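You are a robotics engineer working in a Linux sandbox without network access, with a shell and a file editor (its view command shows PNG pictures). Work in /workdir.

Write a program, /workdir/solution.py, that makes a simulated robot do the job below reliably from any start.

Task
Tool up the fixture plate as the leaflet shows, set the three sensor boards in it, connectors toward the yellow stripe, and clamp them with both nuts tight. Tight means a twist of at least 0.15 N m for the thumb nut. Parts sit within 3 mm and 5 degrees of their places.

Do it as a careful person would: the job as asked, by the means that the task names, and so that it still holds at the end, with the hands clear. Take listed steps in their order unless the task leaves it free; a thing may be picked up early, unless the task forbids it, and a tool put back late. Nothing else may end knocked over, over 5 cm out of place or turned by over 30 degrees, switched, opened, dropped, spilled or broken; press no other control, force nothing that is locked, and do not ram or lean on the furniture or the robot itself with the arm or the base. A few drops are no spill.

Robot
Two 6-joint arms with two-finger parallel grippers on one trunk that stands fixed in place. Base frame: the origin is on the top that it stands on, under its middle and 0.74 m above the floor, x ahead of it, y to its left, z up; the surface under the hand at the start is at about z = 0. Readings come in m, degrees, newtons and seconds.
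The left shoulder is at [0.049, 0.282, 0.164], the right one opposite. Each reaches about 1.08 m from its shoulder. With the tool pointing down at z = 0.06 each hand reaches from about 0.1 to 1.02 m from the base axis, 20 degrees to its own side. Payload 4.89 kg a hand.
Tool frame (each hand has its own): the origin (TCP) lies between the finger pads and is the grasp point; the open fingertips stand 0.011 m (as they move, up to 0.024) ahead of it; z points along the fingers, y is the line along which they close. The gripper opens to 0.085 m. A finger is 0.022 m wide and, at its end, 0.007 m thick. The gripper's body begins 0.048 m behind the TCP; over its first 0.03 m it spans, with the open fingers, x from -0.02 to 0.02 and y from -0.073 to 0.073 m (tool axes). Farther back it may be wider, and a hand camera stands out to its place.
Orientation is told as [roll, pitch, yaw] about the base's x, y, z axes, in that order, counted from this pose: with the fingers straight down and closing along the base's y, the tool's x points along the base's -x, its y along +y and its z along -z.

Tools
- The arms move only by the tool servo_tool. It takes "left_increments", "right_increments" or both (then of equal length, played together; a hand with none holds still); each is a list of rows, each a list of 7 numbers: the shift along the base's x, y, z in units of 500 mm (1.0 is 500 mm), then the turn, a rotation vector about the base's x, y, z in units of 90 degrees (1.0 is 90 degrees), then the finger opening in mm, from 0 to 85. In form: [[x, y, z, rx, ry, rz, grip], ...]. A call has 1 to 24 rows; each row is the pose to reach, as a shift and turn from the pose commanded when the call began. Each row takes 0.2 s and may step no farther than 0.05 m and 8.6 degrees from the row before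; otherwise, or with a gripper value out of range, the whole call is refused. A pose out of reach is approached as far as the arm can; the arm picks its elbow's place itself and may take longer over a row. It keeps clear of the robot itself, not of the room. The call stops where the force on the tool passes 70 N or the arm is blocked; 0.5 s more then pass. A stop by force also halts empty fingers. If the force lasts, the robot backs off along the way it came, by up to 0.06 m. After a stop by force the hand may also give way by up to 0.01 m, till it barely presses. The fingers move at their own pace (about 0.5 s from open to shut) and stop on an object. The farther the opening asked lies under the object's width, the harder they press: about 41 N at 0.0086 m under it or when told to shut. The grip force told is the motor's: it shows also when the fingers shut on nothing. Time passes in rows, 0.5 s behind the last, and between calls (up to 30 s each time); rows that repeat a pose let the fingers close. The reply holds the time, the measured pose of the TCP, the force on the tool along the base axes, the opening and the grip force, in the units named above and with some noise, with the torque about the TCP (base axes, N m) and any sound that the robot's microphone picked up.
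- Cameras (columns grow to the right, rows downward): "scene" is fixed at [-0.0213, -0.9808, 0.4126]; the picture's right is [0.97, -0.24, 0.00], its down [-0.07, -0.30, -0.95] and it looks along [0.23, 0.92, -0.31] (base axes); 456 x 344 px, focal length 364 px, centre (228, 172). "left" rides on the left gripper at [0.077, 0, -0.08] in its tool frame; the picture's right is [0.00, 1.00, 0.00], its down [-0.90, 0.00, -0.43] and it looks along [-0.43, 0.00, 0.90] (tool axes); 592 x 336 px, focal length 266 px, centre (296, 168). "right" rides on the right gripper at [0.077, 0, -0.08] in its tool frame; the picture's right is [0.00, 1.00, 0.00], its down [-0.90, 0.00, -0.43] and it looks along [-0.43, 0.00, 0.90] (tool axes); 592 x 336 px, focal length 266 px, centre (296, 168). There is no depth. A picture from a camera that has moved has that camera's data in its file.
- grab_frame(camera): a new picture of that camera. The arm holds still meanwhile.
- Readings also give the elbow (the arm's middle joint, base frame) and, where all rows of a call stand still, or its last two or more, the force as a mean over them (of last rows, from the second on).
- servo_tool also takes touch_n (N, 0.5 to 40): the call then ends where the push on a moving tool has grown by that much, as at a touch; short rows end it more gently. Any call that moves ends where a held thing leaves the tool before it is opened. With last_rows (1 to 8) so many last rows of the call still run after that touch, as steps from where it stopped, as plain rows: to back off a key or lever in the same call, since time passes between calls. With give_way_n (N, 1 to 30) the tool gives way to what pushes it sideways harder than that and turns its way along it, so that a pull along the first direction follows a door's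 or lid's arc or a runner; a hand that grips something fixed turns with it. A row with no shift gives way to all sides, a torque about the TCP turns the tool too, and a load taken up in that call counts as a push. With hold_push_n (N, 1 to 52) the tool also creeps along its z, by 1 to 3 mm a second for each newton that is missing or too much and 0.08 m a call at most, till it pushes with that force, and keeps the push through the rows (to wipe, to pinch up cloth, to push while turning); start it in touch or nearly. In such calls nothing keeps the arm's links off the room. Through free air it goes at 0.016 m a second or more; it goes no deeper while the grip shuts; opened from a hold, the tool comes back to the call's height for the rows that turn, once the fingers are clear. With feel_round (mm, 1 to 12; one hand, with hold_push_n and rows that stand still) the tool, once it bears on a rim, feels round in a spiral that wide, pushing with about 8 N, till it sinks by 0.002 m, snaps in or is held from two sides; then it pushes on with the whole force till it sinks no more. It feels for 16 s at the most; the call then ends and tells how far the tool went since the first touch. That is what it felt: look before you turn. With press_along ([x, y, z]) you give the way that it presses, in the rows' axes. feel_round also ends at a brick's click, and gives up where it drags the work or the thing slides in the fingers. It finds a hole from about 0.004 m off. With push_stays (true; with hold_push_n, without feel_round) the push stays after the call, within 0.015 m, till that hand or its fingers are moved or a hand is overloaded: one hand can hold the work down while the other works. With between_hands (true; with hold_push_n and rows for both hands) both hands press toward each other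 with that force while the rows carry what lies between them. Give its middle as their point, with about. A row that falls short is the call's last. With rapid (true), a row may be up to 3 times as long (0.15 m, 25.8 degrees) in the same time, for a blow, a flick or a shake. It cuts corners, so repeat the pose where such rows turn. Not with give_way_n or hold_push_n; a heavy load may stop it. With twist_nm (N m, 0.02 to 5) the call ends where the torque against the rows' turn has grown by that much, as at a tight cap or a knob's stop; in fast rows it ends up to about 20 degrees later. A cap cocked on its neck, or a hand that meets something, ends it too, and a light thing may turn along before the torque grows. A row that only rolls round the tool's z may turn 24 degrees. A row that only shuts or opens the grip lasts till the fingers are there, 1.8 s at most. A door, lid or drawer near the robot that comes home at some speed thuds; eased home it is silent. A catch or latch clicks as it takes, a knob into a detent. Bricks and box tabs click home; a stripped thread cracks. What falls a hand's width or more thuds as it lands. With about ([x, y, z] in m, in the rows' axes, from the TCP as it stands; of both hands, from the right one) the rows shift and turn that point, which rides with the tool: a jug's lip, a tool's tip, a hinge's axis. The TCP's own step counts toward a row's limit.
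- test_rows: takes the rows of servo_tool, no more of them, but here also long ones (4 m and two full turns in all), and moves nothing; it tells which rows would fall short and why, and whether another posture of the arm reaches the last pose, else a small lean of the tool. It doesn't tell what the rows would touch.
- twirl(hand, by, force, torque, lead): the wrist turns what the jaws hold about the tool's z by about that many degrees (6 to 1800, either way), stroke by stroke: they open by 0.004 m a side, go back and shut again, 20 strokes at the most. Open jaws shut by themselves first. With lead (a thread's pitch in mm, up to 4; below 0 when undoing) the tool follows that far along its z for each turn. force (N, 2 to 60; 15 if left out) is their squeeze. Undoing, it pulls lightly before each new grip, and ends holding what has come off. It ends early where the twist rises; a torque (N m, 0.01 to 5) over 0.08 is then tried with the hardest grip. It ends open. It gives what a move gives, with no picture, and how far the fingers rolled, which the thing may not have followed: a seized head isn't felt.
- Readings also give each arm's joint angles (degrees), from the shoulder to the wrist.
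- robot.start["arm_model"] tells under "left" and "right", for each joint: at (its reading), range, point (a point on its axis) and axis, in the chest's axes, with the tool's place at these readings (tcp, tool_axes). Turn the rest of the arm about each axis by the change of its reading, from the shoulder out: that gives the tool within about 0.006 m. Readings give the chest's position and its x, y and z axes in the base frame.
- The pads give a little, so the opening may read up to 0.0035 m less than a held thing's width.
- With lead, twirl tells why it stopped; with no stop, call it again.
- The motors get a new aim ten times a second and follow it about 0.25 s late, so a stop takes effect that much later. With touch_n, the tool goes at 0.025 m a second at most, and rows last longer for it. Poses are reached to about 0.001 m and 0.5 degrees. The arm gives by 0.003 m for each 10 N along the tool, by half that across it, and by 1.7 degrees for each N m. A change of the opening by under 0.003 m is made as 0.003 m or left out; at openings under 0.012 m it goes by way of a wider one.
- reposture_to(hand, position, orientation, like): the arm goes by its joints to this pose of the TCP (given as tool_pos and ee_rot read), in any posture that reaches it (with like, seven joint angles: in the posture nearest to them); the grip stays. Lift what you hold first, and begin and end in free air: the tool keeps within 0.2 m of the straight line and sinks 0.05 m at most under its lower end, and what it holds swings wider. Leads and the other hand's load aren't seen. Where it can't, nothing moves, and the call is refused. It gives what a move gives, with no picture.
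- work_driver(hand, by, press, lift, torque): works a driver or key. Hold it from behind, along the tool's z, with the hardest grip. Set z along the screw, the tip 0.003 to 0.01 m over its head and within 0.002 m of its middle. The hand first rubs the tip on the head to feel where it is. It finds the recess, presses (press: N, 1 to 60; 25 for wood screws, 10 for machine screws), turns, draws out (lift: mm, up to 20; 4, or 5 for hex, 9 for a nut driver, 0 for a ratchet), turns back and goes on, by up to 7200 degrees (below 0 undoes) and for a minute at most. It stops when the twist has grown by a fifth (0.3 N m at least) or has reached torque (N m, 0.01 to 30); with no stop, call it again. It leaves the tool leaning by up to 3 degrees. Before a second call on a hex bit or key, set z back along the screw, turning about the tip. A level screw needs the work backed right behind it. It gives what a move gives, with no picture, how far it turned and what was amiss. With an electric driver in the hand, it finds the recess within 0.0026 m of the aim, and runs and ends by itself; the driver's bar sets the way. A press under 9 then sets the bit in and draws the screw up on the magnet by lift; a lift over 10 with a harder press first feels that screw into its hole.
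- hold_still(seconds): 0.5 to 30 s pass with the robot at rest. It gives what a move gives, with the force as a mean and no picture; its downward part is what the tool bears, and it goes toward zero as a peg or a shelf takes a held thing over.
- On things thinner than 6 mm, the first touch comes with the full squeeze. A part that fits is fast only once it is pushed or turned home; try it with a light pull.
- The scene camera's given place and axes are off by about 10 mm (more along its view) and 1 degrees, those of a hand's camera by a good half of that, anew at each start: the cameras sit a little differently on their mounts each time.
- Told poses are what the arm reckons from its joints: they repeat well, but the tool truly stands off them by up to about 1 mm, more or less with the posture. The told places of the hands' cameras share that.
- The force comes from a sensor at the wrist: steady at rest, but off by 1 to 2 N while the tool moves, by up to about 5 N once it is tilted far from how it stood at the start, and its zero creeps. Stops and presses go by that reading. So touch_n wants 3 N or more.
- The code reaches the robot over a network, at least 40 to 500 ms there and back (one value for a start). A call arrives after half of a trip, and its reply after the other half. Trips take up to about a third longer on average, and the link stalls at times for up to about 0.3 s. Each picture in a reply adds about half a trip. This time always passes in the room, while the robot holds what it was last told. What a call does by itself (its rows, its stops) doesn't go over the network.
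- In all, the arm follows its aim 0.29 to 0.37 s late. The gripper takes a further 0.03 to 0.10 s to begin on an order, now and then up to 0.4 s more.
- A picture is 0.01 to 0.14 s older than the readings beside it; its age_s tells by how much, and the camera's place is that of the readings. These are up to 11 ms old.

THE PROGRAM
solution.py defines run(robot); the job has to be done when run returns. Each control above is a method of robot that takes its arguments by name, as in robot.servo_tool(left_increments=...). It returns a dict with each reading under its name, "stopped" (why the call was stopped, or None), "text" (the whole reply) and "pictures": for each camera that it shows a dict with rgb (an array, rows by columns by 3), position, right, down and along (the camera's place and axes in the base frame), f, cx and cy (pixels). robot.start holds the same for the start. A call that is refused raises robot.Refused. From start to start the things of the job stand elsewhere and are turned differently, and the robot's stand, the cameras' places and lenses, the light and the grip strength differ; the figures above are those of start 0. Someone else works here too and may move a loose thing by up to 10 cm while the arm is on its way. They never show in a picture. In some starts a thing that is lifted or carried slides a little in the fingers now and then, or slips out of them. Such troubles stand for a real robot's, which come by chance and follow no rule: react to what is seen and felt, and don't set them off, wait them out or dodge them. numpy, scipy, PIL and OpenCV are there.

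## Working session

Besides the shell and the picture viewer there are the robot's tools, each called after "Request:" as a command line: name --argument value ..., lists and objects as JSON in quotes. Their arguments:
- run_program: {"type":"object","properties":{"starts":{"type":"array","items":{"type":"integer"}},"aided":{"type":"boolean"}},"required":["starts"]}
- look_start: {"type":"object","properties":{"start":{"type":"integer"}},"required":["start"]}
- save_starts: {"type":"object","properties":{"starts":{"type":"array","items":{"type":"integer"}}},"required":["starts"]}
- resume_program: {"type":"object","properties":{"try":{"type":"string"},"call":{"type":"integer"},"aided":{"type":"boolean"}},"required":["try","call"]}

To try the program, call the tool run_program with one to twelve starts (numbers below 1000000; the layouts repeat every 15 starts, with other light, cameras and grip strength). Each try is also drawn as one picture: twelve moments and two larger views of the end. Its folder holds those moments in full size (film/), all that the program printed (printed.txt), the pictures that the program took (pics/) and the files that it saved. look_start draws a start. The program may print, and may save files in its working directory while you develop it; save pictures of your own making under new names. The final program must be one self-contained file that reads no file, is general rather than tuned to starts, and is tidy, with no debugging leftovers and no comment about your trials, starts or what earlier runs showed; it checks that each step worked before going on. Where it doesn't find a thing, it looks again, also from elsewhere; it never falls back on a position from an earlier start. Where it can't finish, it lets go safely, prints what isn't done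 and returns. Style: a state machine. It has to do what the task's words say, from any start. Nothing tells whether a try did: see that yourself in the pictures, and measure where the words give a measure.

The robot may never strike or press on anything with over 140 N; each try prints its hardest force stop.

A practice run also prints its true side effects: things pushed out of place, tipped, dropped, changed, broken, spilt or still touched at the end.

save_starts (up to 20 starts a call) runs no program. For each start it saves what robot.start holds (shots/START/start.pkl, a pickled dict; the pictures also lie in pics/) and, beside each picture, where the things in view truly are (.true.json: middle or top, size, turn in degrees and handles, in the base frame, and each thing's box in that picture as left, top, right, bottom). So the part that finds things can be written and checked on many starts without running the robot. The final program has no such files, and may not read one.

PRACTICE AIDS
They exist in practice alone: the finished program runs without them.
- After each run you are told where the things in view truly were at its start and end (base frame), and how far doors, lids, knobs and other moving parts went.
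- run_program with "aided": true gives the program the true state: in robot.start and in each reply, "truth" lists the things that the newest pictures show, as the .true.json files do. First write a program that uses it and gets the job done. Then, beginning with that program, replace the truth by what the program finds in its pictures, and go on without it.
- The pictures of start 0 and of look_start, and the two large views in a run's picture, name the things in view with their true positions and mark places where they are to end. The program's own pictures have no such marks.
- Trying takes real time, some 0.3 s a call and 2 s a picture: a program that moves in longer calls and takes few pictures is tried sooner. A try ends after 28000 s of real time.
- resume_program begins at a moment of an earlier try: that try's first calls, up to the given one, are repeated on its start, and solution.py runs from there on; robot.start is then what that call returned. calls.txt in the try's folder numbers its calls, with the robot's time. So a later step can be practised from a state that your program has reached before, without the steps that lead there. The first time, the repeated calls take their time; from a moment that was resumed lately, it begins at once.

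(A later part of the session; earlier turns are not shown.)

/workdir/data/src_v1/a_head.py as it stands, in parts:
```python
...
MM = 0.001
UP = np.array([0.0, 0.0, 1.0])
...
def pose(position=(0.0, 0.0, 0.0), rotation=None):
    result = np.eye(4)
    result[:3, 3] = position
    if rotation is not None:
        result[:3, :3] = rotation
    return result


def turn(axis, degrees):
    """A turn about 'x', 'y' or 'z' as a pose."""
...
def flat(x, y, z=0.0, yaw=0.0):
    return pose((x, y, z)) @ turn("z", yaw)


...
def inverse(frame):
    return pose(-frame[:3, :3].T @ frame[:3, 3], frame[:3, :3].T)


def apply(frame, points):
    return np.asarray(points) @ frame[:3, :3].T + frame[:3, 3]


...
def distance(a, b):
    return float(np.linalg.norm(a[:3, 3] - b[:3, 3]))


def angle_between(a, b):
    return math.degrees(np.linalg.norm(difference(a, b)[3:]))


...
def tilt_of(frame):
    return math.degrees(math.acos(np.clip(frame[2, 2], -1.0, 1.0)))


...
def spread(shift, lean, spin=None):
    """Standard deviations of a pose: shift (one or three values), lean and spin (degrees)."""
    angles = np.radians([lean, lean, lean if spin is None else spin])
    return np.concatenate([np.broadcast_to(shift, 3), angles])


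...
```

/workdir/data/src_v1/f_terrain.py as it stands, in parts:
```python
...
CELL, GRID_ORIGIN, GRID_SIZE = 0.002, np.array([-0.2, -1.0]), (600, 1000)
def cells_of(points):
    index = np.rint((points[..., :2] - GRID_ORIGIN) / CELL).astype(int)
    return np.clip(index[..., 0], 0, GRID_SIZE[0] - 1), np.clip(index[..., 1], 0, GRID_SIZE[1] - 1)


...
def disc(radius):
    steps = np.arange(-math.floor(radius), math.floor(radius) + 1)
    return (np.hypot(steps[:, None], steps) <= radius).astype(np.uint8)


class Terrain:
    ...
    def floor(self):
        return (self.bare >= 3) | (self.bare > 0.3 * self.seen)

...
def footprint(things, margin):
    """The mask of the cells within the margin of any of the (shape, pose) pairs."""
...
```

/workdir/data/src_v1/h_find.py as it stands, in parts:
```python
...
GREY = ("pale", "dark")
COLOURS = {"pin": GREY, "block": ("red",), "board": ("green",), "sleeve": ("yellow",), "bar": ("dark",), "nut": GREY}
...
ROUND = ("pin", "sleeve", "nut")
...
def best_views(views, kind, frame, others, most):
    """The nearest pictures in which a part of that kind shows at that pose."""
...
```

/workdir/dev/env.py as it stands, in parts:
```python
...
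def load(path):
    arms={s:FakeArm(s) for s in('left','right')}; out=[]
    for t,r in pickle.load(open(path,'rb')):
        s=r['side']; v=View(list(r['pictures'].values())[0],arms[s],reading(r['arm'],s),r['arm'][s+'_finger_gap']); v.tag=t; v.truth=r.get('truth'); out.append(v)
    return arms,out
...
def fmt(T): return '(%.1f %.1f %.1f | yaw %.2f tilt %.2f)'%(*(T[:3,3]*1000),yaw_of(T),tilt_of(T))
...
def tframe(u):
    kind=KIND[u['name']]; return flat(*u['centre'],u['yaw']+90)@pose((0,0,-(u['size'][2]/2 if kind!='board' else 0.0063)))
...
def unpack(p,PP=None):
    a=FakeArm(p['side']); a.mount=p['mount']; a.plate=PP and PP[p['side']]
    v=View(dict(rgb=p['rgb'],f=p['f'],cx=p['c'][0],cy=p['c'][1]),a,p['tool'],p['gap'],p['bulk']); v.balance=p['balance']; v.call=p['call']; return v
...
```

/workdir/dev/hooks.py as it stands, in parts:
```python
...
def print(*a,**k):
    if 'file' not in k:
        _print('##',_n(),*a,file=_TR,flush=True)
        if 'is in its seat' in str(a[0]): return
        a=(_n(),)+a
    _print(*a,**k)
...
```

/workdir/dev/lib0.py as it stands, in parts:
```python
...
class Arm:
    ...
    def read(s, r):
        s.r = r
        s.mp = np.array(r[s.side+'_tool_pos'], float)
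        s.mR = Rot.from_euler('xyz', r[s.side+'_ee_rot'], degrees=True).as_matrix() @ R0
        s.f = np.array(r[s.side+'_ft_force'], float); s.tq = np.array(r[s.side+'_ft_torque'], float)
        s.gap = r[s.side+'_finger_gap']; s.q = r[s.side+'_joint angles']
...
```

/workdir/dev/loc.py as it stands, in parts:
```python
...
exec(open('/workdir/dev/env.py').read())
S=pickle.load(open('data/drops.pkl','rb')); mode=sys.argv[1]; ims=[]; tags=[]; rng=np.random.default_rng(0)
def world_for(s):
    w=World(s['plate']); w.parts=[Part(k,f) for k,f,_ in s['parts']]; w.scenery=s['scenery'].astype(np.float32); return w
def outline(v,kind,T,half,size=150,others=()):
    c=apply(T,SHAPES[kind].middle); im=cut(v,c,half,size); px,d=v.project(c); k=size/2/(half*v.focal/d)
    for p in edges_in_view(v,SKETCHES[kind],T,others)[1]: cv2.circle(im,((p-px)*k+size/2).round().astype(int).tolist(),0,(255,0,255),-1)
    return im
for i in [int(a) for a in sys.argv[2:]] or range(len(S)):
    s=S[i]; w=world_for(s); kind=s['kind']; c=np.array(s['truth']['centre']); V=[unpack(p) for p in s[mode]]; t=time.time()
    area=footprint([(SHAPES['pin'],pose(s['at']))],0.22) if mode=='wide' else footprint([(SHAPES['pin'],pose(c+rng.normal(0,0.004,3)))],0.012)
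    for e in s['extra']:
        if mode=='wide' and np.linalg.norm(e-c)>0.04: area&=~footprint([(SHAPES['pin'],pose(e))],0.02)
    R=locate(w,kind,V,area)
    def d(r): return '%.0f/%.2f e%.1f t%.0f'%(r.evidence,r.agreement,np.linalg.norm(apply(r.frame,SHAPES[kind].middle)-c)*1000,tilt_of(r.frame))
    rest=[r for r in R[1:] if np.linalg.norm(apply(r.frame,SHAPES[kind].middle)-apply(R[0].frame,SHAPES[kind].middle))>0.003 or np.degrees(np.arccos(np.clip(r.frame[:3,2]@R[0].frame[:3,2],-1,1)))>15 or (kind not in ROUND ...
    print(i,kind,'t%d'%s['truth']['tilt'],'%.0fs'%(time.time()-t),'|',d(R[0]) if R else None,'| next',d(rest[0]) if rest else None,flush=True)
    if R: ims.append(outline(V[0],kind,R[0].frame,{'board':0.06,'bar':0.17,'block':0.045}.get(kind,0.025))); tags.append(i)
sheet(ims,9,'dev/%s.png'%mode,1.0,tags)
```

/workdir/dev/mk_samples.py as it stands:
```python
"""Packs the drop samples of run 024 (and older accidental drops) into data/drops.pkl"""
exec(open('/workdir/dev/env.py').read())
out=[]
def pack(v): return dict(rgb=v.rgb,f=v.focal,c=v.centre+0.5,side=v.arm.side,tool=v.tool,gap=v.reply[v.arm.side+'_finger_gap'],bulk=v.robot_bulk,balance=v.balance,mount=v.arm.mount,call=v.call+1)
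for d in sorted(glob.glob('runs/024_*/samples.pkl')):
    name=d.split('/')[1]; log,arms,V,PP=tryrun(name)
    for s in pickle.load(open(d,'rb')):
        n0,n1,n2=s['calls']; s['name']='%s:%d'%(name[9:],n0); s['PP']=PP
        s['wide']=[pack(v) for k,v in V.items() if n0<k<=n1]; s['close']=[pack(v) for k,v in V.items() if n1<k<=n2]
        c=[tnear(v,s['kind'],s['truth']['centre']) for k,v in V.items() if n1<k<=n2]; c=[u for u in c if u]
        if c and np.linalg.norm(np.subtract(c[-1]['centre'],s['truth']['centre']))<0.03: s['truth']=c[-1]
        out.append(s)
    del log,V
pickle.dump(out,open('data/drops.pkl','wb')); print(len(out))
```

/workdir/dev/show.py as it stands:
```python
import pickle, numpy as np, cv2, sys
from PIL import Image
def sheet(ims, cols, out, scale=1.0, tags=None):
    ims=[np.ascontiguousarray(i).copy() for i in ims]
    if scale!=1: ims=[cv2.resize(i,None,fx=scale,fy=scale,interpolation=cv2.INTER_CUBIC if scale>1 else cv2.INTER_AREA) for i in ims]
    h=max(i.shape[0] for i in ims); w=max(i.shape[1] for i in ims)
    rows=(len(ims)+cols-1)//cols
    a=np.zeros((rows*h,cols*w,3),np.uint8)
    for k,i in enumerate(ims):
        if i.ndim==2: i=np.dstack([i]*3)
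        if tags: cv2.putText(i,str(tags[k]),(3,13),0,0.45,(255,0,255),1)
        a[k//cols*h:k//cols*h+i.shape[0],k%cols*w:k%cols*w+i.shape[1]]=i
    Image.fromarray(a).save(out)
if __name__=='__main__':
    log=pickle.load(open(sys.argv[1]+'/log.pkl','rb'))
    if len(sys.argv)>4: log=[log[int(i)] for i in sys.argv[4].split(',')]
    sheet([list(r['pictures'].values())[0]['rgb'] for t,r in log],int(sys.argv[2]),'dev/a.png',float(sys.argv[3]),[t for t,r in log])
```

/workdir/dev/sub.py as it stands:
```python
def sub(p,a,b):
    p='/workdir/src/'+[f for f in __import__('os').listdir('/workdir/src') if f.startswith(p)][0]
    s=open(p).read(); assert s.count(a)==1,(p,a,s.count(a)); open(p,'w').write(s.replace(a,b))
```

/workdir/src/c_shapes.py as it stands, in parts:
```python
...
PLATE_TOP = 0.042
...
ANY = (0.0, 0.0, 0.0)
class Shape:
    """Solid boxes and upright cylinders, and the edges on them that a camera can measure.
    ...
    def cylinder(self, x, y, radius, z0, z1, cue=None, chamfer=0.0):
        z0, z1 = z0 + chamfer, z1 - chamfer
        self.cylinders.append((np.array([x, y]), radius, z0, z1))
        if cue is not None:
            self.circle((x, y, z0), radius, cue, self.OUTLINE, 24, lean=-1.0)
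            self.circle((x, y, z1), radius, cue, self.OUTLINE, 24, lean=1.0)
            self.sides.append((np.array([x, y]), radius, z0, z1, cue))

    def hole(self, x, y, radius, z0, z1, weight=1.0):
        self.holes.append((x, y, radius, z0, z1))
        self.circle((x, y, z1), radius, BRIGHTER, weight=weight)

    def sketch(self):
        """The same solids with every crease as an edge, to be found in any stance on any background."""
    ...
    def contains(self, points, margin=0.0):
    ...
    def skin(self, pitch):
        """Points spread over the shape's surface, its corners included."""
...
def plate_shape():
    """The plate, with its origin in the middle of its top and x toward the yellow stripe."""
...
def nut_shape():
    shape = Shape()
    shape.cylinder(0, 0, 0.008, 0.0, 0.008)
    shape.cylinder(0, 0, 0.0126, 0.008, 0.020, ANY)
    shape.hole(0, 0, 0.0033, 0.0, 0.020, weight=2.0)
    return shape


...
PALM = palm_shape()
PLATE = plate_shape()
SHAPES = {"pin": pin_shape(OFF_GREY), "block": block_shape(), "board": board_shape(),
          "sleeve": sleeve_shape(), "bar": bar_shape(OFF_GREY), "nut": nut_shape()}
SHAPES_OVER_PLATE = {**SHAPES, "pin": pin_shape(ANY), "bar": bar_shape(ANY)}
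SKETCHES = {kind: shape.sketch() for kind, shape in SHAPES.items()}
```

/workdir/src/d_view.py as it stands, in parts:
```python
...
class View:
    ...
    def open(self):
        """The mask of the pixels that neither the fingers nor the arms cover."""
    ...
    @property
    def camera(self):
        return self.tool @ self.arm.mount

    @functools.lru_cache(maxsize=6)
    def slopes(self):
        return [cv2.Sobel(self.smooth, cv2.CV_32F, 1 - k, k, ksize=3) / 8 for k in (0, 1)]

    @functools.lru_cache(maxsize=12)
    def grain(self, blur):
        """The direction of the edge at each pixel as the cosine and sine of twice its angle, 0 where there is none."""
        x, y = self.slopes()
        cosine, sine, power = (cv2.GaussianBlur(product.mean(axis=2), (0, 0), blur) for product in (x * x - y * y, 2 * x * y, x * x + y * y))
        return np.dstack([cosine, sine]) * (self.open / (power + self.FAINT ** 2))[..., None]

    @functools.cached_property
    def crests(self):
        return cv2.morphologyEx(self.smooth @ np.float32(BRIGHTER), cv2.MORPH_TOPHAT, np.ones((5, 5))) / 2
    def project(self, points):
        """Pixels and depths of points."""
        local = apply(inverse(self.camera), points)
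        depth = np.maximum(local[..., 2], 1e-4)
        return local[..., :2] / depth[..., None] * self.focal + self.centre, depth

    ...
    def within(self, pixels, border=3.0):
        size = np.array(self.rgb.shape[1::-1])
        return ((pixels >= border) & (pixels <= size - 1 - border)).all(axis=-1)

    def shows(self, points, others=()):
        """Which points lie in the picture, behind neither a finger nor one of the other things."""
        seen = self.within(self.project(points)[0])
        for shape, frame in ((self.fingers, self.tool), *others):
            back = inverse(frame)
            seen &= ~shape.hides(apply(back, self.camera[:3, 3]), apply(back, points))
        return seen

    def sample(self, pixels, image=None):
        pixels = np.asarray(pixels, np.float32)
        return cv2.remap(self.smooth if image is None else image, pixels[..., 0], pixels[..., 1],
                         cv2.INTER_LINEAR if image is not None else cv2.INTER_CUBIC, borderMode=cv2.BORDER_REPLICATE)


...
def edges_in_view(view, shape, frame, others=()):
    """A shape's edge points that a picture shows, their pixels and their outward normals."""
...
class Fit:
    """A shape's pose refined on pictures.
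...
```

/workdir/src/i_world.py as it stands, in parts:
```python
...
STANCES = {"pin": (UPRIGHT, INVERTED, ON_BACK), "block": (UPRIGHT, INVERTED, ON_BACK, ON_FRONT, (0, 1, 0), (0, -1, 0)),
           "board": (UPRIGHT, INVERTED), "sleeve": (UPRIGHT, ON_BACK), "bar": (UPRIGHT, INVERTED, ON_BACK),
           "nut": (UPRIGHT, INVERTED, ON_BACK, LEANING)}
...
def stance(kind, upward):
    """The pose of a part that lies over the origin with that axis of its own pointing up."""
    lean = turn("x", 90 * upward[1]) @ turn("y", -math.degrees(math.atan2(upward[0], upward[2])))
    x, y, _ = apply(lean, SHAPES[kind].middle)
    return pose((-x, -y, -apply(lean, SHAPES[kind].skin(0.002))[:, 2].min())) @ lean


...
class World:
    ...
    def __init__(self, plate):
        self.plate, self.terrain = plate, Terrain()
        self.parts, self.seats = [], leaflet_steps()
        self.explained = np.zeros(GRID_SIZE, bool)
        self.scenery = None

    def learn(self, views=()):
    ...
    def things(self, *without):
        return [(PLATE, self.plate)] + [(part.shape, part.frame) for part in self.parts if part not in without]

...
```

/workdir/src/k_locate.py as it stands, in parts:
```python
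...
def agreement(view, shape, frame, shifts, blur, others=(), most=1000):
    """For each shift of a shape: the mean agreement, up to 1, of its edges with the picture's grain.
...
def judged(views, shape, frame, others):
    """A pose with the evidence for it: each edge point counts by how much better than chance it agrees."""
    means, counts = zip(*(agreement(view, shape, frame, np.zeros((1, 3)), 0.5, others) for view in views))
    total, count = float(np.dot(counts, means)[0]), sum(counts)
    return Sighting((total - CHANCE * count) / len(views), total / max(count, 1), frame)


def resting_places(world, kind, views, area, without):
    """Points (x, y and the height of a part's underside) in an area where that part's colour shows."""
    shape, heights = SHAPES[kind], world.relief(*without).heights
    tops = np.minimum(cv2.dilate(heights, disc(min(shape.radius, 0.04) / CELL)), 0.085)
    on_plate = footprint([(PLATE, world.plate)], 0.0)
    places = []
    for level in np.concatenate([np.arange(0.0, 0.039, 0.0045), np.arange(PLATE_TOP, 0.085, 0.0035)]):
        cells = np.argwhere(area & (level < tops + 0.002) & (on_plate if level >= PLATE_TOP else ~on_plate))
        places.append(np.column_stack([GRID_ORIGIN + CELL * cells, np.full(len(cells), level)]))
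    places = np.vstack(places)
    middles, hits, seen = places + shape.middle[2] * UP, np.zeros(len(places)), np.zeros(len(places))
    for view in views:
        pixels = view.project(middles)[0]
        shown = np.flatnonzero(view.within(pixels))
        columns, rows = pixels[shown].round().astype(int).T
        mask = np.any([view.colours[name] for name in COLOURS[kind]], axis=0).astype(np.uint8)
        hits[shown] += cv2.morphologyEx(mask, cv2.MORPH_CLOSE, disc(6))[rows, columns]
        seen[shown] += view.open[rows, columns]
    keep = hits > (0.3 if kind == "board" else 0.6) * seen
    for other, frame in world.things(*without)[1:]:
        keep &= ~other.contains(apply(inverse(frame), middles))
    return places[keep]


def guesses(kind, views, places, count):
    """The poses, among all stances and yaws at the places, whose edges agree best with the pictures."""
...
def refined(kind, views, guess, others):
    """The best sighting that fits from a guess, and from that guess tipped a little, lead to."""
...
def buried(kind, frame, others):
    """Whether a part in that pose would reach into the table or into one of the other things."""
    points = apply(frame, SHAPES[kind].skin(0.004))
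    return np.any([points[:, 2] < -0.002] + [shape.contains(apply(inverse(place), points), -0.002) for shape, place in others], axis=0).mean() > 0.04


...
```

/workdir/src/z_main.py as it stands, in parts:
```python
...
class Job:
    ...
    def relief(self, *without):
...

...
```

View /workdir/dev/a.png

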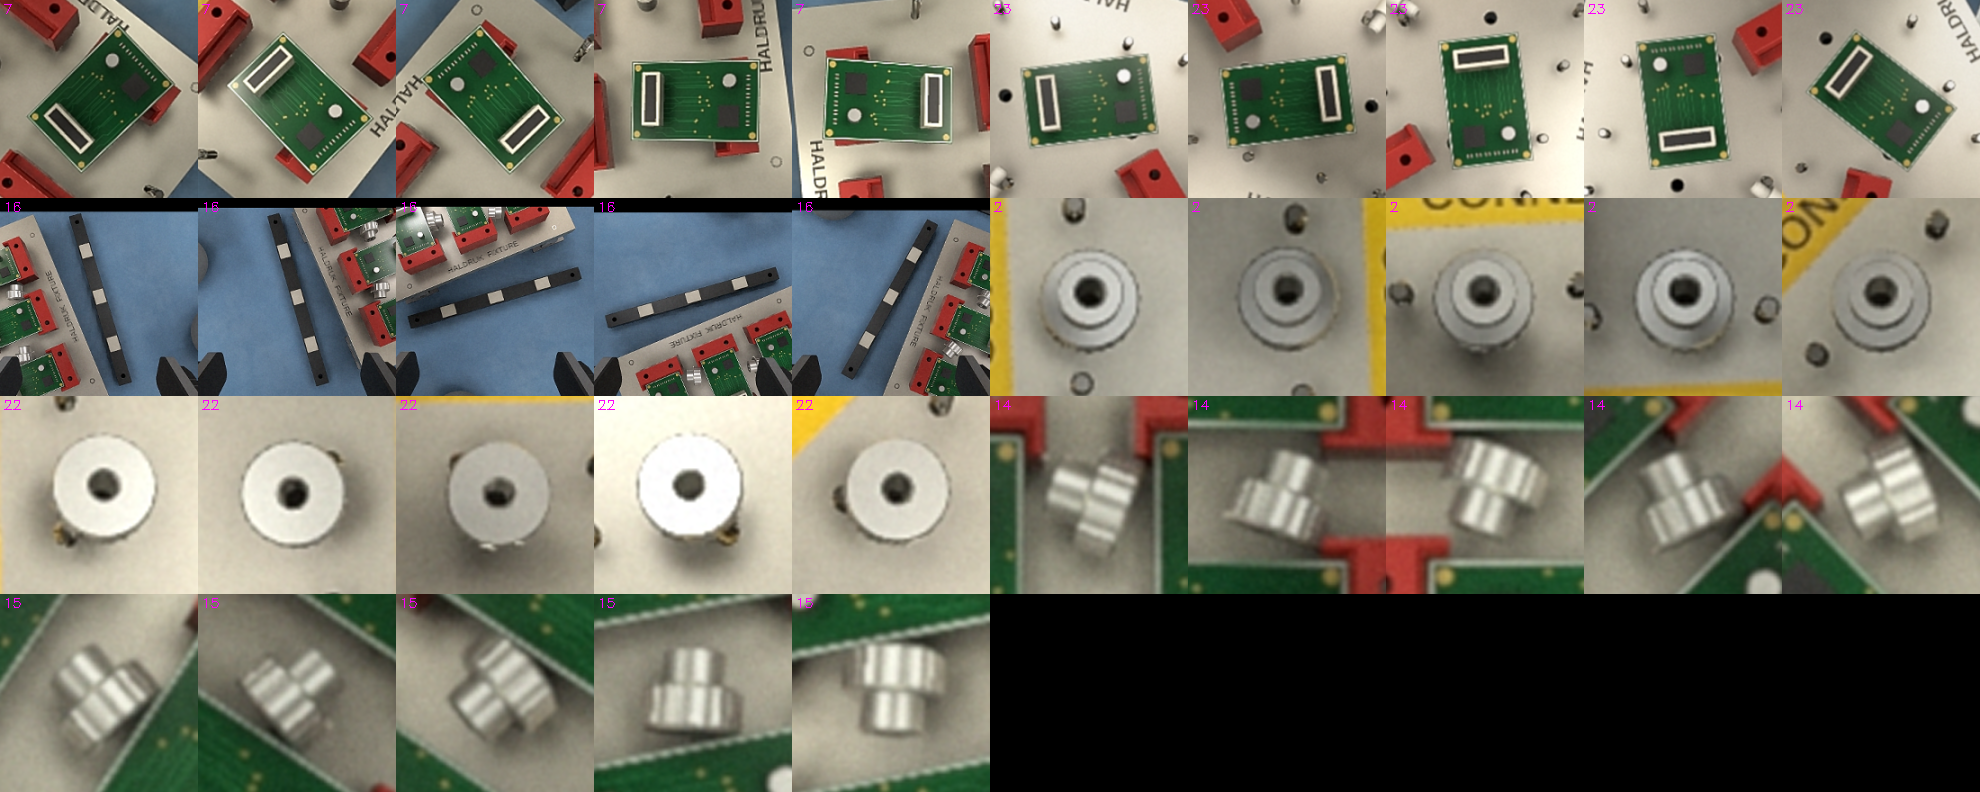

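```bash
cd /workdir && cat > dev/a.py <<'E'
exec(open('/workdir/dev/loc.py').read().split('for i in [int')[0].replace("mode=sys.argv[1]","mode='close'"))
for i in (7,23):
    s=S[i]; w=world_for(s); kind=s['kind']; c=np.array(s['truth']['centre']); V=[unpack(p) for p in s[mode]]
    area=footprint([(SHAPES['pin'],pose(c))],0.012); P=resting_places(w,kind,V,area,())
    T=tframe(s['truth']); print(fmt(T),[agreement(v,SKETCHES[kind],T,np.zeros((1,3)),1.0,most=40) for v in V])
    r=refined(kind,V,T,w.things()); print(r[:2],fmt(r.frame),buried(kind,r.frame,w.things()))
    for g in guesses(kind,V,P,5): print('  ',fmt(g), refined(kind,V,g,w.things())[:2])
    print([(p.kind,fmt(p.frame)) for p in w.parts if np.linalg.norm(p.middle-c)<0.07])
def nut(rc,h,R=0.0126,H=0.020):
    shape = Shape(); shape.cylinder(0, 0, rc, 0.0, h); shape.cylinder(0, 0, R, h, H, ANY); shape.hole(0, 0, 0.0033, 0.0, H, weight=2.0); return shape.sketch()
res={}
for i in (2,10,14,15,17,18):
    s=S[i]; w=world_for(s); c=np.array(s['truth']['centre']); V=[unpack(p) for p in s[mode]]
    for rc,h in itertools.product((6.5,7,7.5,8),(8,9,10,11)):
        sh=nut(rc*MM,h*MM); best=0
        tilt=s['truth']['tilt']
        if (i,'T') not in res:
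            sh0=nut(7*MM,10*MM); res[i,'T']=max((Fit(sh0,pose(c)@turn('z',y)@turn('y',tilt)@pose((0,0,-0.01)),V,spread(0.002,4.0),(4,3,2,1.5),w.things()) for y in (range(0,360,15) if tilt<170 else [0])),key=lambda f:f.support).frame
        f=Fit(sh,res[i,'T'],V,spread(0.002,4.0),(3,2,1.5),w.things()); res[i,rc,h]=judged(V,sh,f.frame,w.things()).agreement
    print(i); print(np.array([[res[i,rc,h] for h in (8,9,10,11)] for rc in (6.5,7,7.5,8)]).round(2))
E
python3 dev/a.py
```

```text
(282.0 -64.0 60.7 | yaw -7.00 tilt 0.00) [(array([0.8575], dtype=float32), 200), (array([0.8407], dtype=float32), 212), (array([0.8228], dtype=float32), 169), (array([0.8694], dtype=float32), 212), (array([0.7871], dtype=float32), 211)]
(113.28408550024032, 0.9010579626450593) (281.2 -64.1 55.8 | yaw -7.68 tilt 9.14) True
   (282.0 -64.0 59.5 | yaw -6.03 tilt 0.00) (113.19147590398788, 0.9012743147525195)
   (280.0 -64.0 58.1 | yaw 0.00 tilt 180.00) (71.5811095237732, 0.8834611462280814)
   (280.0 -64.0 58.1 | yaw 0.00 tilt 180.00) (73.53272634744644, 0.8839028133400555)
   (282.0 -64.0 56.0 | yaw 172.77 tilt 0.00) (38.55878736376762, 0.5219237472762174)
   (264.0 -62.0 63.0 | yaw -178.80 tilt 0.00) (14.032929295301438, 0.3254458564263518)
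[('block', '(257.5 -58.3 42.0 | yaw -0.08 tilt 0.00)'), ('pin', '(305.0 -58.3 32.0 | yaw 44.92 tilt 0.00)')]
(244.0 -39.0 41.7 | yaw -67.00 tilt 0.00) [(array([0.8674], dtype=float32), 212), (array([0.8203], dtype=float32), 211), (array([0.8686], dtype=float32), 176), (array([0.8442], dtype=float32), 178), (array([0.8423], dtype=float32), 211)]
(100.01226621866226, 0.8369264449452011) (243.7 -39.4 41.4 | yaw -66.82 tilt 3.07) True
   (244.0 -38.0 42.0 | yaw -65.03 tilt 0.00) (102.27332969903946, 0.8284690593837073)
   (244.0 -40.0 42.0 | yaw 113.78 tilt 0.00) (19.057433050870895, 0.419550116110951)
   (246.0 -40.0 54.6 | yaw 0.00 tilt 180.00) (41.28622845411301, 0.7739369093161549)
   (246.0 -40.0 54.6 | yaw 0.00 tilt 180.00) (48.81486020088196, 0.7401090381614654)
   (242.0 -32.0 54.6 | yaw 0.00 tilt 180.00) (7.344208502769471, 0.30392223570315324)
[]
2
[[0.72 0.74 0.73 0.73]
 [0.76 0.77 0.77 0.76]
 [0.77 0.77 0.77 0.77]
 [0.73 0.72 0.72 0.72]]
10
[[0.53 0.57 0.57 0.55]
 [0.54 0.57 0.58 0.56]
 [0.54 0.58 0.58 0.57]
 [0.54 0.57 0.57 0.57]]
14
[[0.39 0.47 0.53 0.52]
 [0.39 0.47 0.52 0.51]
 [0.39 0.45 0.51 0.47]
 [0.38 0.47 0.49 0.45]]
15
[[0.41 0.49 0.52 0.55]
 [0.41 0.5  0.54 0.54]
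 [0.44 0.52 0.55 0.55]
 [0.42 0.51 0.54 0.54]]
17
[[0.51 0.67 0.62 0.54]
 [0.53 0.67 0.59 0.53]
 [0.56 0.69 0.65 0.57]
 [0.58 0.69 0.64 0.56]]
18
[[0.42 0.47 0.46 0.42]
 [0.43 0.47 0.47 0.42]
 [0.43 0.46 0.46 0.41]
 [0.43 0.46 0.45 0.41]]
```

```bash
cd /workdir && cat > /tmp/e.py <<'E'
exec(open('/workdir/dev/sub.py').read())
sub('c_','''    shape.cylinder(0, 0, 0.008, 0.0, 0.008)
    shape.cylinder(0, 0, 0.0126, 0.008, 0.020, ANY)''','''    shape.cylinder(0, 0, 0.0073, 0.0, 0.0093)
    shape.cylinder(0, 0, 0.0126, 0.0093, 0.020, ANY)''')
sub('k_','''[points[:, 2] < -0.002] + [shape.contains(apply(inverse(place), points), -0.002) for shape, place in others], axis=0).mean() > 0.04''',
'''[points[:, 2] < -0.003] + [shape.contains(apply(inverse(place), points), -0.003) for shape, place in others], axis=0).mean() > 0.1''')
sub('k_','for name in COLOURS[kind]], axis=0).astype','for name in (GREY if kind == "bar" else COLOURS[kind])], axis=0).astype')
E
python3 /tmp/e.py; cat >> dev/mk_samples.py <<'E'
E
python3 - <<'E'
s=open('/workdir/dev/mk_samples.py').read()
s=s.replace("    for s in pickle.load(open(d,'rb')):","    pickle.dump([pack(v) for k,v in V.items() if k<=90][:32],open('data/ref%s.pkl'%name[9:],'wb'))\n    for s in pickle.load(open(d,'rb')):")
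open('/workdir/dev/mk_samples.py','w').write(s)
E
python3 dev/mk_samples.py; ls -la data/ref*; (python3 dev/loc.py close > /tmp/close.txt &  python3 dev/loc.py wide 0 1 2 5 7 10 14 15 17 18 19 20 22 23 > /tmp/wide.txt; wait); cat /tmp/close.txt; echo; cat /tmp/wide.txt
```

```text
25
-rw-r--r-- 1 agent agent 19220081 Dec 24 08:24 data/ref16.pkl
-rw-r--r-- 1 agent agent 19220081 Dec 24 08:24 data/ref19.pkl
-rw-r--r-- 1 agent agent 19220081 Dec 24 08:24 data/ref20.pkl
-rw-r--r-- 1 agent agent 19220081 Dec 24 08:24 data/ref24.pkl
-rw-r--r-- 1 agent agent 19220081 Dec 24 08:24 data/ref27.pkl
0 pin t90 2s | 14/0.48 e1.0 t85 | next 3/0.29 e8.3 t177
1 nut t3 2s | 22/0.75 e1.5 t7 | next 11/0.38 e11.2 t170
2 nut t180 2s | 37/0.77 e1.7 t177 | next 6/0.34 e7.6 t59
3 sleeve t0 1s | 28/0.87 e0.6 t1 | next 13/0.50 e3.2 t90
4 block t180 4s | 66/0.85 e0.7 t178 | next 52/0.67 e1.6 t6
5 block t0 5s | 97/0.90 e1.2 t1 | next 75/0.91 e1.6 t179
6 block t0 3s | 98/0.89 e0.5 t0 | next 80/0.90 e0.7 t178
7 board t9 4s | 113/0.90 e5.0 t9 | next 74/0.88 e15.6 t168
8 board t12 4s | 117/0.85 e2.2 t9 | next 10/0.30 e9.6 t8
9 board t164 4s | 67/0.78 e0.3 t165 | next 67/0.78 e0.3 t165
10 nut t58 2s | 22/0.57 e1.1 t60 | next 5/0.33 e4.6 t58
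11 sleeve t0 1s | 29/0.87 e1.5 t0 | next 14/0.51 e2.0 t89
12 sleeve t0 0s | 31/0.94 e1.1 t0 | next 19/0.61 e2.7 t89
13 sleeve t0 1s | 30/0.90 e0.7 t0 | next 14/0.51 e3.2 t90
14 nut t90 2s | 15/0.48 e1.2 t87 | next 10/0.41 e4.7 t88
15 nut t90 2s | 19/0.53 e0.7 t91 | next 11/0.41 e6.0 t88
16 bar t180 4s | 184/0.86 e0.6 t180 | next 90/0.78 e3.5 t1
17 nut t95 2s | 30/0.71 e0.7 t94 | next 17/0.48 e9.0 t92
18 nut t58 1s | 15/0.47 e0.8 t61 | next 1/0.26 e3.5 t64
19 pin t90 1s | 19/0.59 e0.9 t85 | next 7/0.37 e10.5 t91
20 pin t90 1s | 11/0.44 e0.5 t89 | next 7/0.35 e7.7 t172
21 block t0 4s | 87/0.88 e1.5 t1 | next 73/0.89 e1.5 t179
22 nut t3 2s | 26/0.83 e1.6 t6 | next 14/0.43 e7.3 t176
23 board t0 3s | 102/0.83 e0.3 t3 | next 5/0.29 e6.5 t168
24 block t0 3s | 97/0.87 e1.0 t1 | next 86/0.89 e1.0 t179

0 pin t90 7s | 9/0.42 e2.0 t89 | next 5/0.35 e166.6 t168
1 nut t3 18s | 21/0.75 e0.6 t0 | next 17/0.44 e8.2 t159
2 nut t180 15s | 25/0.62 e2.4 t175 | next 18/0.49 e202.3 t56
5 block t0 16s | 63/0.75 e148.2 t1 | next 29/0.56 e149.7 t91
7 board t9 9s | 69/0.75 e221.5 t176 | next 68/0.75 e221.2 t175
10 nut t58 18s | 35/0.68 e170.2 t161 | next 34/0.63 e167.5 t164
14 nut t90 20s | 19/0.58 e133.3 t83 | next 17/0.57 e68.9 t87
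15 nut t90 21s | 23/0.62 e59.6 t88 | next 21/0.51 e258.1 t57
17 nut t95 21s | 21/0.65 e88.8 t83 | next 21/0.61 e77.7 t80
18 nut t58 21s | 25/0.62 e269.1 t90 | next 25/0.68 e271.3 t87
19 pin t90 8s | 21/0.59 e166.4 t169 | next 18/0.86 e165.2 t3
20 pin t90 9s | 14/0.45 e14.3 t172 | next 12/0.48 e1.2 t87
22 nut t3 19s | 31/0.64 e216.5 t58 | next 30/0.63 e227.4 t57
23 board t0 11s | 109/0.86 e0.7 t5 | next 49/0.74 e126.1 t178
```

View /workdir/dev/wide.png

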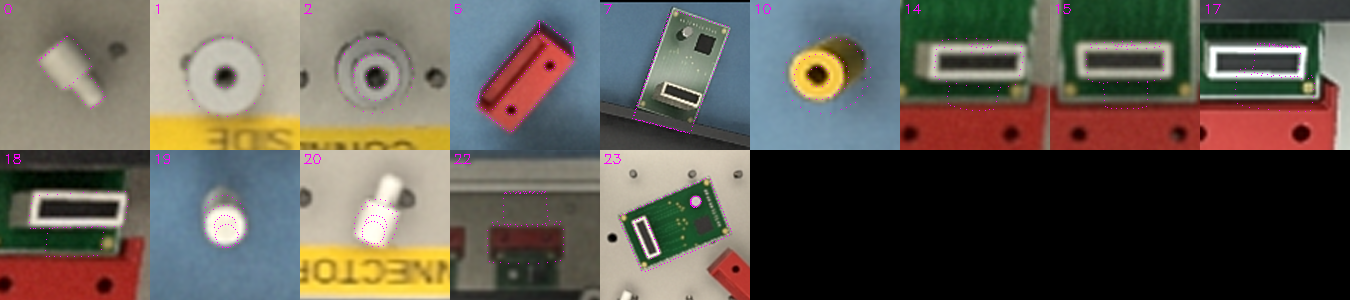

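```bash
cd /workdir && python3 - <<'E'
exec(open('/workdir/dev/env.py').read())
S=pickle.load(open('data/drops.pkl','rb'))
for i,s in enumerate(S): print(i,s['name'],s['kind'],s['truth']['centre'],s['truth']['tilt'],'from',s['at'][:2].round(3),'d %.0f'%(1000*np.linalg.norm(s['at'][:2]-s['truth']['centre'][:2])),len(s['extra']))
sheet([S[i]['wide'][k]['rgb'] for i in (5,7,10,18,19,22) for k in (0,1)],3,'dev/a.png',1.0,[i for i in (5,7,10,18,19,22) for k in (0,1)])
E
```

```text
0 16:94 pin [0.261, -0.09, 0.049] 90 from [ 0.263 -0.09 ] d 2 0
1 16:138 nut [0.359, -0.192, 0.052] 3 from [ 0.36  -0.192] d 1 1
2 16:189 nut [0.353, -0.097, 0.052] 180 from [ 0.326 -0.118] d 34 2
3 16:241 sleeve [0.289, -0.249, 0.052] 0 from [ 0.289 -0.255] d 6 3
4 16:288 block [0.179, 0.067, 0.011] 180 from [ 0.253 -0.012] d 109 4
5 16:328 block [0.337, -0.02, 0.053] 0 from [ 0.337 -0.021] d 1 5
6 16:374 block [0.437, -0.089, 0.011] 0 from [ 0.437 -0.089] d 0 6
7 19:275 board [0.282, -0.064, 0.067] 9 from [ 0.282 -0.084] d 20 0
8 19:319 board [0.3, -0.19, 0.056] 12 from [ 0.297 -0.155] d 35 1
9 19:361 board [0.301, -0.168, 0.057] 164 from [ 0.338 -0.13 ] d 53 2
10 19:401 nut [0.307, -0.256, 0.054] 58 from [ 0.306 -0.261] d 5 3
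11 19:448 sleeve [0.359, -0.113, 0.073] 0 from [ 0.359 -0.113] d 0 4
12 19:528 sleeve [0.392, 0.069, 0.01] 0 from [0.374 0.062] d 19 5
13 20:312 sleeve [0.259, -0.134, 0.073] 0 from [ 0.26  -0.134] d 1 0
14 20:361 nut [0.28, -0.181, 0.055] 90 from [ 0.322 -0.2  ] d 46 1
15 20:400 nut [0.301, -0.095, 0.055] 90 from [ 0.33  -0.111] d 33 2
16 20:446 bar [0.169, -0.136, 0.008] 180 from [ 0.276 -0.12 ] d 108 3
17 24:373 nut [0.278, 0.179, 0.072] 95 from [0.293 0.179] d 15 0
18 24:427 nut [0.278, -0.02, 0.012] 58 from [0.358 0.038] d 99 1
19 27:214 pin [0.221, -0.181, 0.049] 90 from [ 0.243 -0.173] d 24 0
20 27:270 pin [0.309, -0.081, 0.049] 90 from [ 0.29  -0.103] d 29 1
21 27:309 block [0.292, 0.018, 0.053] 0 from [0.208 0.011] d 84 2
22 27:357 nut [0.297, -0.163, 0.052] 3 from [ 0.297 -0.162] d 1 3
23 27:411 board [0.244, -0.039, 0.048] 0 from [ 0.243 -0.052] d 13 4
24 27:450 block [0.439, -0.095, 0.011] 0 from [ 0.439 -0.096] d 1 5
```

View /workdir/dev/a.png

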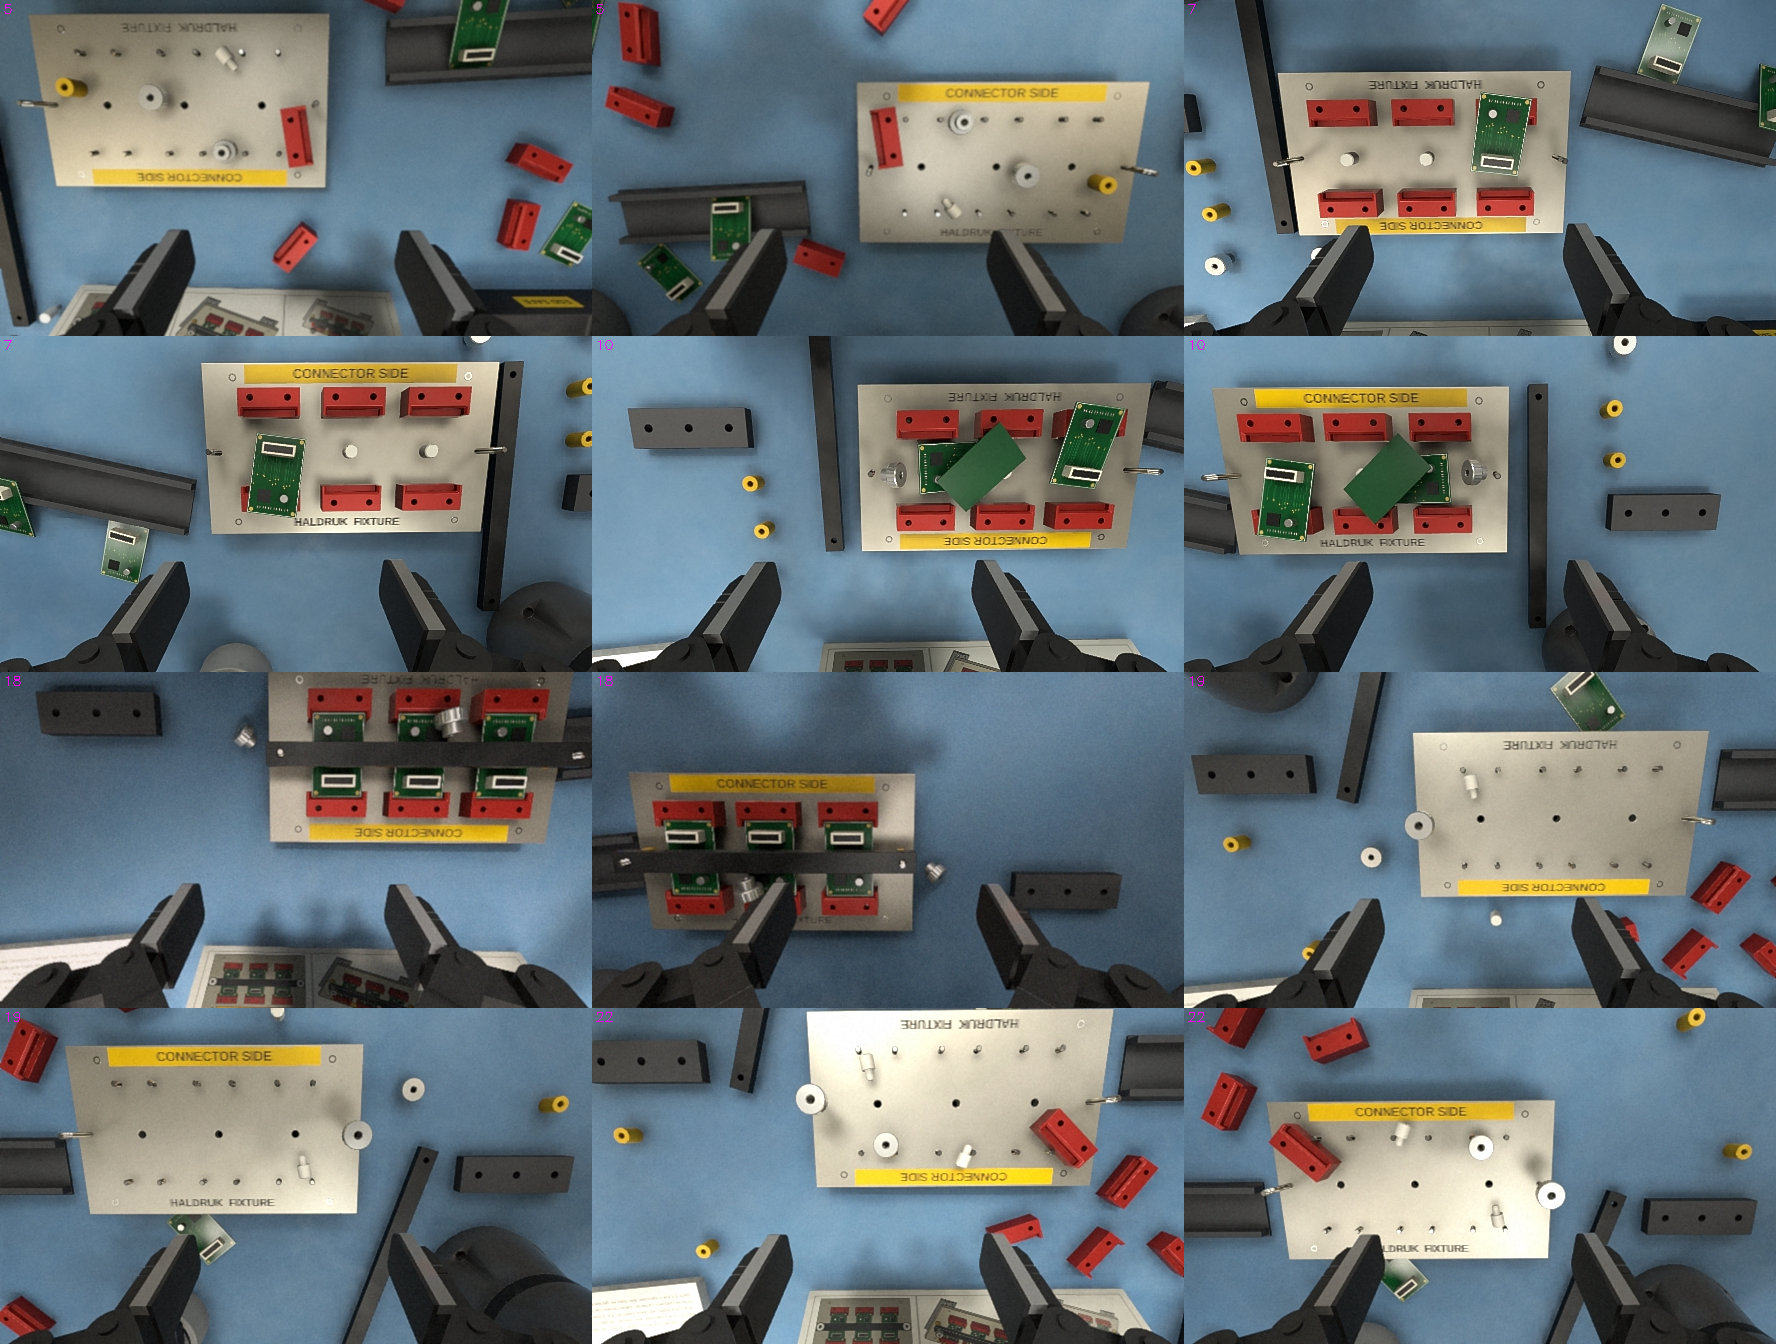

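```bash
cd /workdir && cat > src/k_locate.py <<'E'


# --------------------------------------------------------------------------------------
# Finding a part in any stance, on the table or on other things
# --------------------------------------------------------------------------------------

Sighting = collections.namedtuple("Sighting", "evidence agreement frame")


def agreement(view, grain, shape, frame, shifts=np.zeros((1, 3)), others=(), most=1000):
    """For each shift of a shape: the mean agreement, up to 1, of its edges with a picture's grain.

    Also returns how many edge points are in sight.
    """
    edges, _, normals = edges_in_view(view, shape, frame, others)
    if not len(edges):
        return np.zeros(len(shifts)), 0
    some = np.unique(np.linspace(0, len(edges) - 1, min(most, len(edges))).round().astype(int))
    back, (x, y) = inverse(view.camera), np.float32(normals[some].T)
    local = np.float32(apply(back @ frame, edges[some, :3]))[:, None] + np.float32(shifts @ back[:3, :3].T)
    found = view.sample(local[..., :2] * (np.float32(view.focal) / local[..., 2:]) + np.float32(view.centre), grain)
    return ((x * x - y * y) @ found[..., 0] + (2 * x * y) @ found[..., 1]) / len(some), len(edges)


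class Locator:
    """Looks for a part of one kind in some views, beside the things that are known."""

    CHANCE, TILE, GUESSES_PER_TILE, MOST_GUESSES = 0.25, 0.07, 4, 70

    def __init__(self, world, kind, views, without=()):
        self.world, self.kind, self.shape, self.views, self.without = world, kind, SKETCHES[kind], views, without
        self.others, self.grains = world.things(*without), {}
        self.known = self.others + [(PLATE_SKETCH, world.plate)]
        self.known += [(SKETCHES[part.kind], part.frame) for part in world.parts if part not in without]

    def grain(self, view, blur):
        """A view's grain without the edges of the known things."""
        if (view, blur) not in self.grains:
            grain = view.grain(blur)
            for shape, frame in self.known if view in self.views else ():
                _, pixels, normals = edges_in_view(view, shape, frame)
                along = 2.0 * normals[:, ::-1] * (1, -1)
                cv2.polylines(grain, list(np.stack([pixels - along, pixels + along], axis=1).round().astype(np.int32)), False, (0, 0), 3)
            self.grains[view, blur] = grain
        return self.grains[view, blur]

    def judged(self, views, frame, blur=0.5):
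        """A pose with the evidence for it: each edge point counts by how much better than chance it agrees."""
        results = [agreement(view, self.grain(view, blur), self.shape, frame, others=self.others) for view in views]
        total, count = sum(float(means[0]) * shown for means, shown in results), sum(shown for _, shown in results)
        return Sighting((total - self.CHANCE * count) / (len(views) + 0.5), total / max(count, 1), frame)

    def places(self, area):
        """Points (x, y and the height of the part's underside) in an area where its colour shows."""
        shape, heights = SHAPES[self.kind], self.world.relief(*self.without).heights
        tops = cv2.dilate(heights, disc(min(shape.radius, 0.04) / CELL))
        on_plate = footprint([(PLATE, self.world.plate)], 0.0)
        colours = GREY if self.kind == "bar" else COLOURS[self.kind]
        masks = [cv2.morphologyEx(np.any([view.colours[name] for name in colours], axis=0).astype(np.uint8), cv2.MORPH_CLOSE, disc(6))
                 for view in self.views]
        found = []
        for level in np.concatenate([np.arange(0.0, 0.025, 0.0045), np.arange(PLATE_TOP, 0.085, 0.0035)]):
            cells = np.argwhere(area & (level < tops + 0.002) & (on_plate if level >= PLATE_TOP else ~on_plate))
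            places = np.column_stack([GRID_ORIGIN + CELL * cells, np.full(len(cells), level)])
            middles, hits, seen = places + shape.middle[2] * UP, np.zeros(len(places)), np.zeros(len(places))
            for view, mask in zip(self.views, masks):
                pixels = view.project(middles)[0]
                shown = np.flatnonzero(view.within(pixels))
                columns, rows = pixels[shown].round().astype(int).T
                hits[shown] += mask[rows, columns]
                seen[shown] += view.open[rows, columns]
            keep = np.flatnonzero(hits > (0.3 if self.kind == "board" else 0.55) * seen)
            found.append(places[keep[~self.taken(middles[keep])]])
        return np.vstack(found)

    def taken(self, points):
        """Which points lie in the table or in one of the known things."""
        return np.any([points[:, 2] < 0.0] + [shape.contains(apply(inverse(frame), points)) for shape, frame in self.others], axis=0)

    def guesses(self, places, count):
        """The poses, among all stances and yaws at some places close together, whose edges agree best."""
        centre, found, kept = places.mean(axis=0), [], []
        views = best_views(self.views, self.kind, pose(centre), (), 4)
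        for upward in STANCES[self.kind] if views else ():
            span = 1 if self.kind in ROUND and upward[0] == 0 else 180 if self.kind in ("bar", "sleeve") else 360
            for yaw in np.arange(0, span, min(15.0, math.degrees(0.0035 / self.shape.radius))):
                frame = flat(*centre, yaw) @ stance(self.kind, upward)
                results = [agreement(view, self.grain(view, 1.0), self.shape, frame, places - centre, most=40) for view in views]
                scores = sum((means - self.CHANCE) * shown for means, shown in results) / (len(views) + 0.5)
                found.append((scores.max(), upward, pose(places[scores.argmax()] - centre) @ frame))
        for score, upward, frame in sorted(found, key=lambda entry: -entry[0]):
            if len(kept) < count and not any(upward == same and distance(frame, other) < 0.008 and angle_between(frame, other) < 35
                                             for _, same, other in kept):
                kept.append((score, upward, frame))
        return kept

    def refined(self, guess, deviation):
        views = best_views(self.views, self.kind, guess, self.others, 5) or self.views[:1]
        fit = Fit(self.shape, guess, views, deviation, (4, 3, 2, 1.5), self.others, pivot=pose(apply(guess, self.shape.middle)))
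        return self.judged(views, fit.frame)

    def on_bare_table(self, frame):
        return self.world.scenery[cells_of(apply(frame, self.shape.skin(0.008)))].astype(bool).mean() < 0.3

    def possible(self, frame):
        """Whether a part could lie in that pose, and its edges are not those of things that were there all along."""
        core = apply(frame, (self.shape.skin(0.004) + self.shape.middle) / 2)
        if self.taken(core).mean() > 0.25:
            return False
        earlier = [] if self.on_bare_table(frame) else best_views(self.world.first_views, self.kind, frame, self.others[:1], 5)
        return self.judged(earlier, frame, 1.0).agreement < 0.3

    def sightings(self, area):
        """The places in an area where the part may lie, each with its best pose, the likeliest first."""
        places, guesses, kept = self.places(area), [], []
        if len(places):
            tiles = np.unique(np.floor((places - places.min(axis=0)) / self.TILE), axis=0, return_inverse=True)[1].ravel()
            for tile in range(tiles.max() + 1):
                guesses += self.guesses(places[tiles == tile], max(self.GUESSES_PER_TILE, 16 // (tiles.max() + 1)))
        guesses.sort(key=lambda guess: -guess[0] - 10 * self.on_bare_table(guess[2]))
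        found = [self.refined(frame, spread(0.004, 10.0)) for _, _, frame in guesses[:self.MOST_GUESSES]]
        for sighting in sorted(found, key=lambda found: -found.evidence - 10 * self.on_bare_table(found.frame)):
            middle = apply(sighting.frame, self.shape.middle)
            if (sighting.agreement > 0.28 and all(np.linalg.norm(apply(other.frame, self.shape.middle) - middle) > 0.02 for other in kept)
                    and self.possible(sighting.frame)):
                kept.append(sighting)
        return kept
E
cat > /tmp/e.py <<'E'
exec(open('/workdir/dev/sub.py').read())
sub('d_','''    @functools.lru_cache(maxsize=12)
    def grain''','''    def grain''')
sub('d_','return np.dstack([cosine, sine]) * (self.open / (power + self.FAINT ** 2))[..., None]','return np.float32(np.dstack([cosine, sine]) * (self.open / (power + self.FAINT ** 2))[..., None])')
sub('c_','''PLATE = plate_shape()
''','''PLATE = plate_shape()
PLATE_SKETCH = PLATE.sketch()
''')
sub('i_','''        self.scenery = None
''','''        self.scenery, self.first_views = None, []
''')
s=open('/workdir/dev/loc.py').read()
s=s.replace("w.scenery=s['scenery'].astype(np.float32); return w","w.scenery=s['scenery'].astype(np.float32); w.first_views=ref(s['name'].split(':')[0]); return w")
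s=s.replace("def world_for","@functools.lru_cache(maxsize=1)\ndef ref(n): return [unpack(p) for p in pickle.load(open('data/ref%s.pkl'%n,'rb'))]\ndef world_for")
a=s.index("    for e in s['extra']")
s=s[:a]+'''    for e in s['extra']:
        if mode=='wide' and np.linalg.norm(e-c)>0.04: area&=~footprint([(SHAPES['pin'],pose(e))],0.03)
    L=Locator(w,kind,V); R=L.sightings(area)
    def d(r): return '%.0f/%.2f%s e%.1f t%.0f'%(r.evidence,r.agreement,'B'*int(L.on_bare_table(r.frame)),np.linalg.norm(apply(r.frame,SHAPES[kind].middle)-c)*1000,tilt_of(r.frame))
    print(i,kind,'t%d'%s['truth']['tilt'],'%.0fs'%(time.time()-t),'|',' | '.join(d(r) for r in R[:4]),flush=True)
    for r in R[:1+(mode=='wide')]:
        v=(best_views(V,kind,r.frame,(),1) or V)[0]; ims.append(outline(v,kind,r.frame,{'board':0.06,'bar':0.17,'block':0.045}.get(kind,0.025))); tags.append(i)
sheet(ims,10,'dev/%s.png'%mode,1.0,tags)
'''
open('/workdir/dev/loc.py','w').write(s)
E
python3 /tmp/e.py;  (python3 dev/loc.py close > /tmp/close.txt 2>&1 &  python3 dev/loc.py wide > /tmp/wide.txt 2>&1; wait); cat /tmp/close.txt; echo; cat /tmp/wide.txt
```

```text
Still running in the background as job /tmp/bash_jobs.1000/1b7cbfff78e4 (pid 22101).
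```

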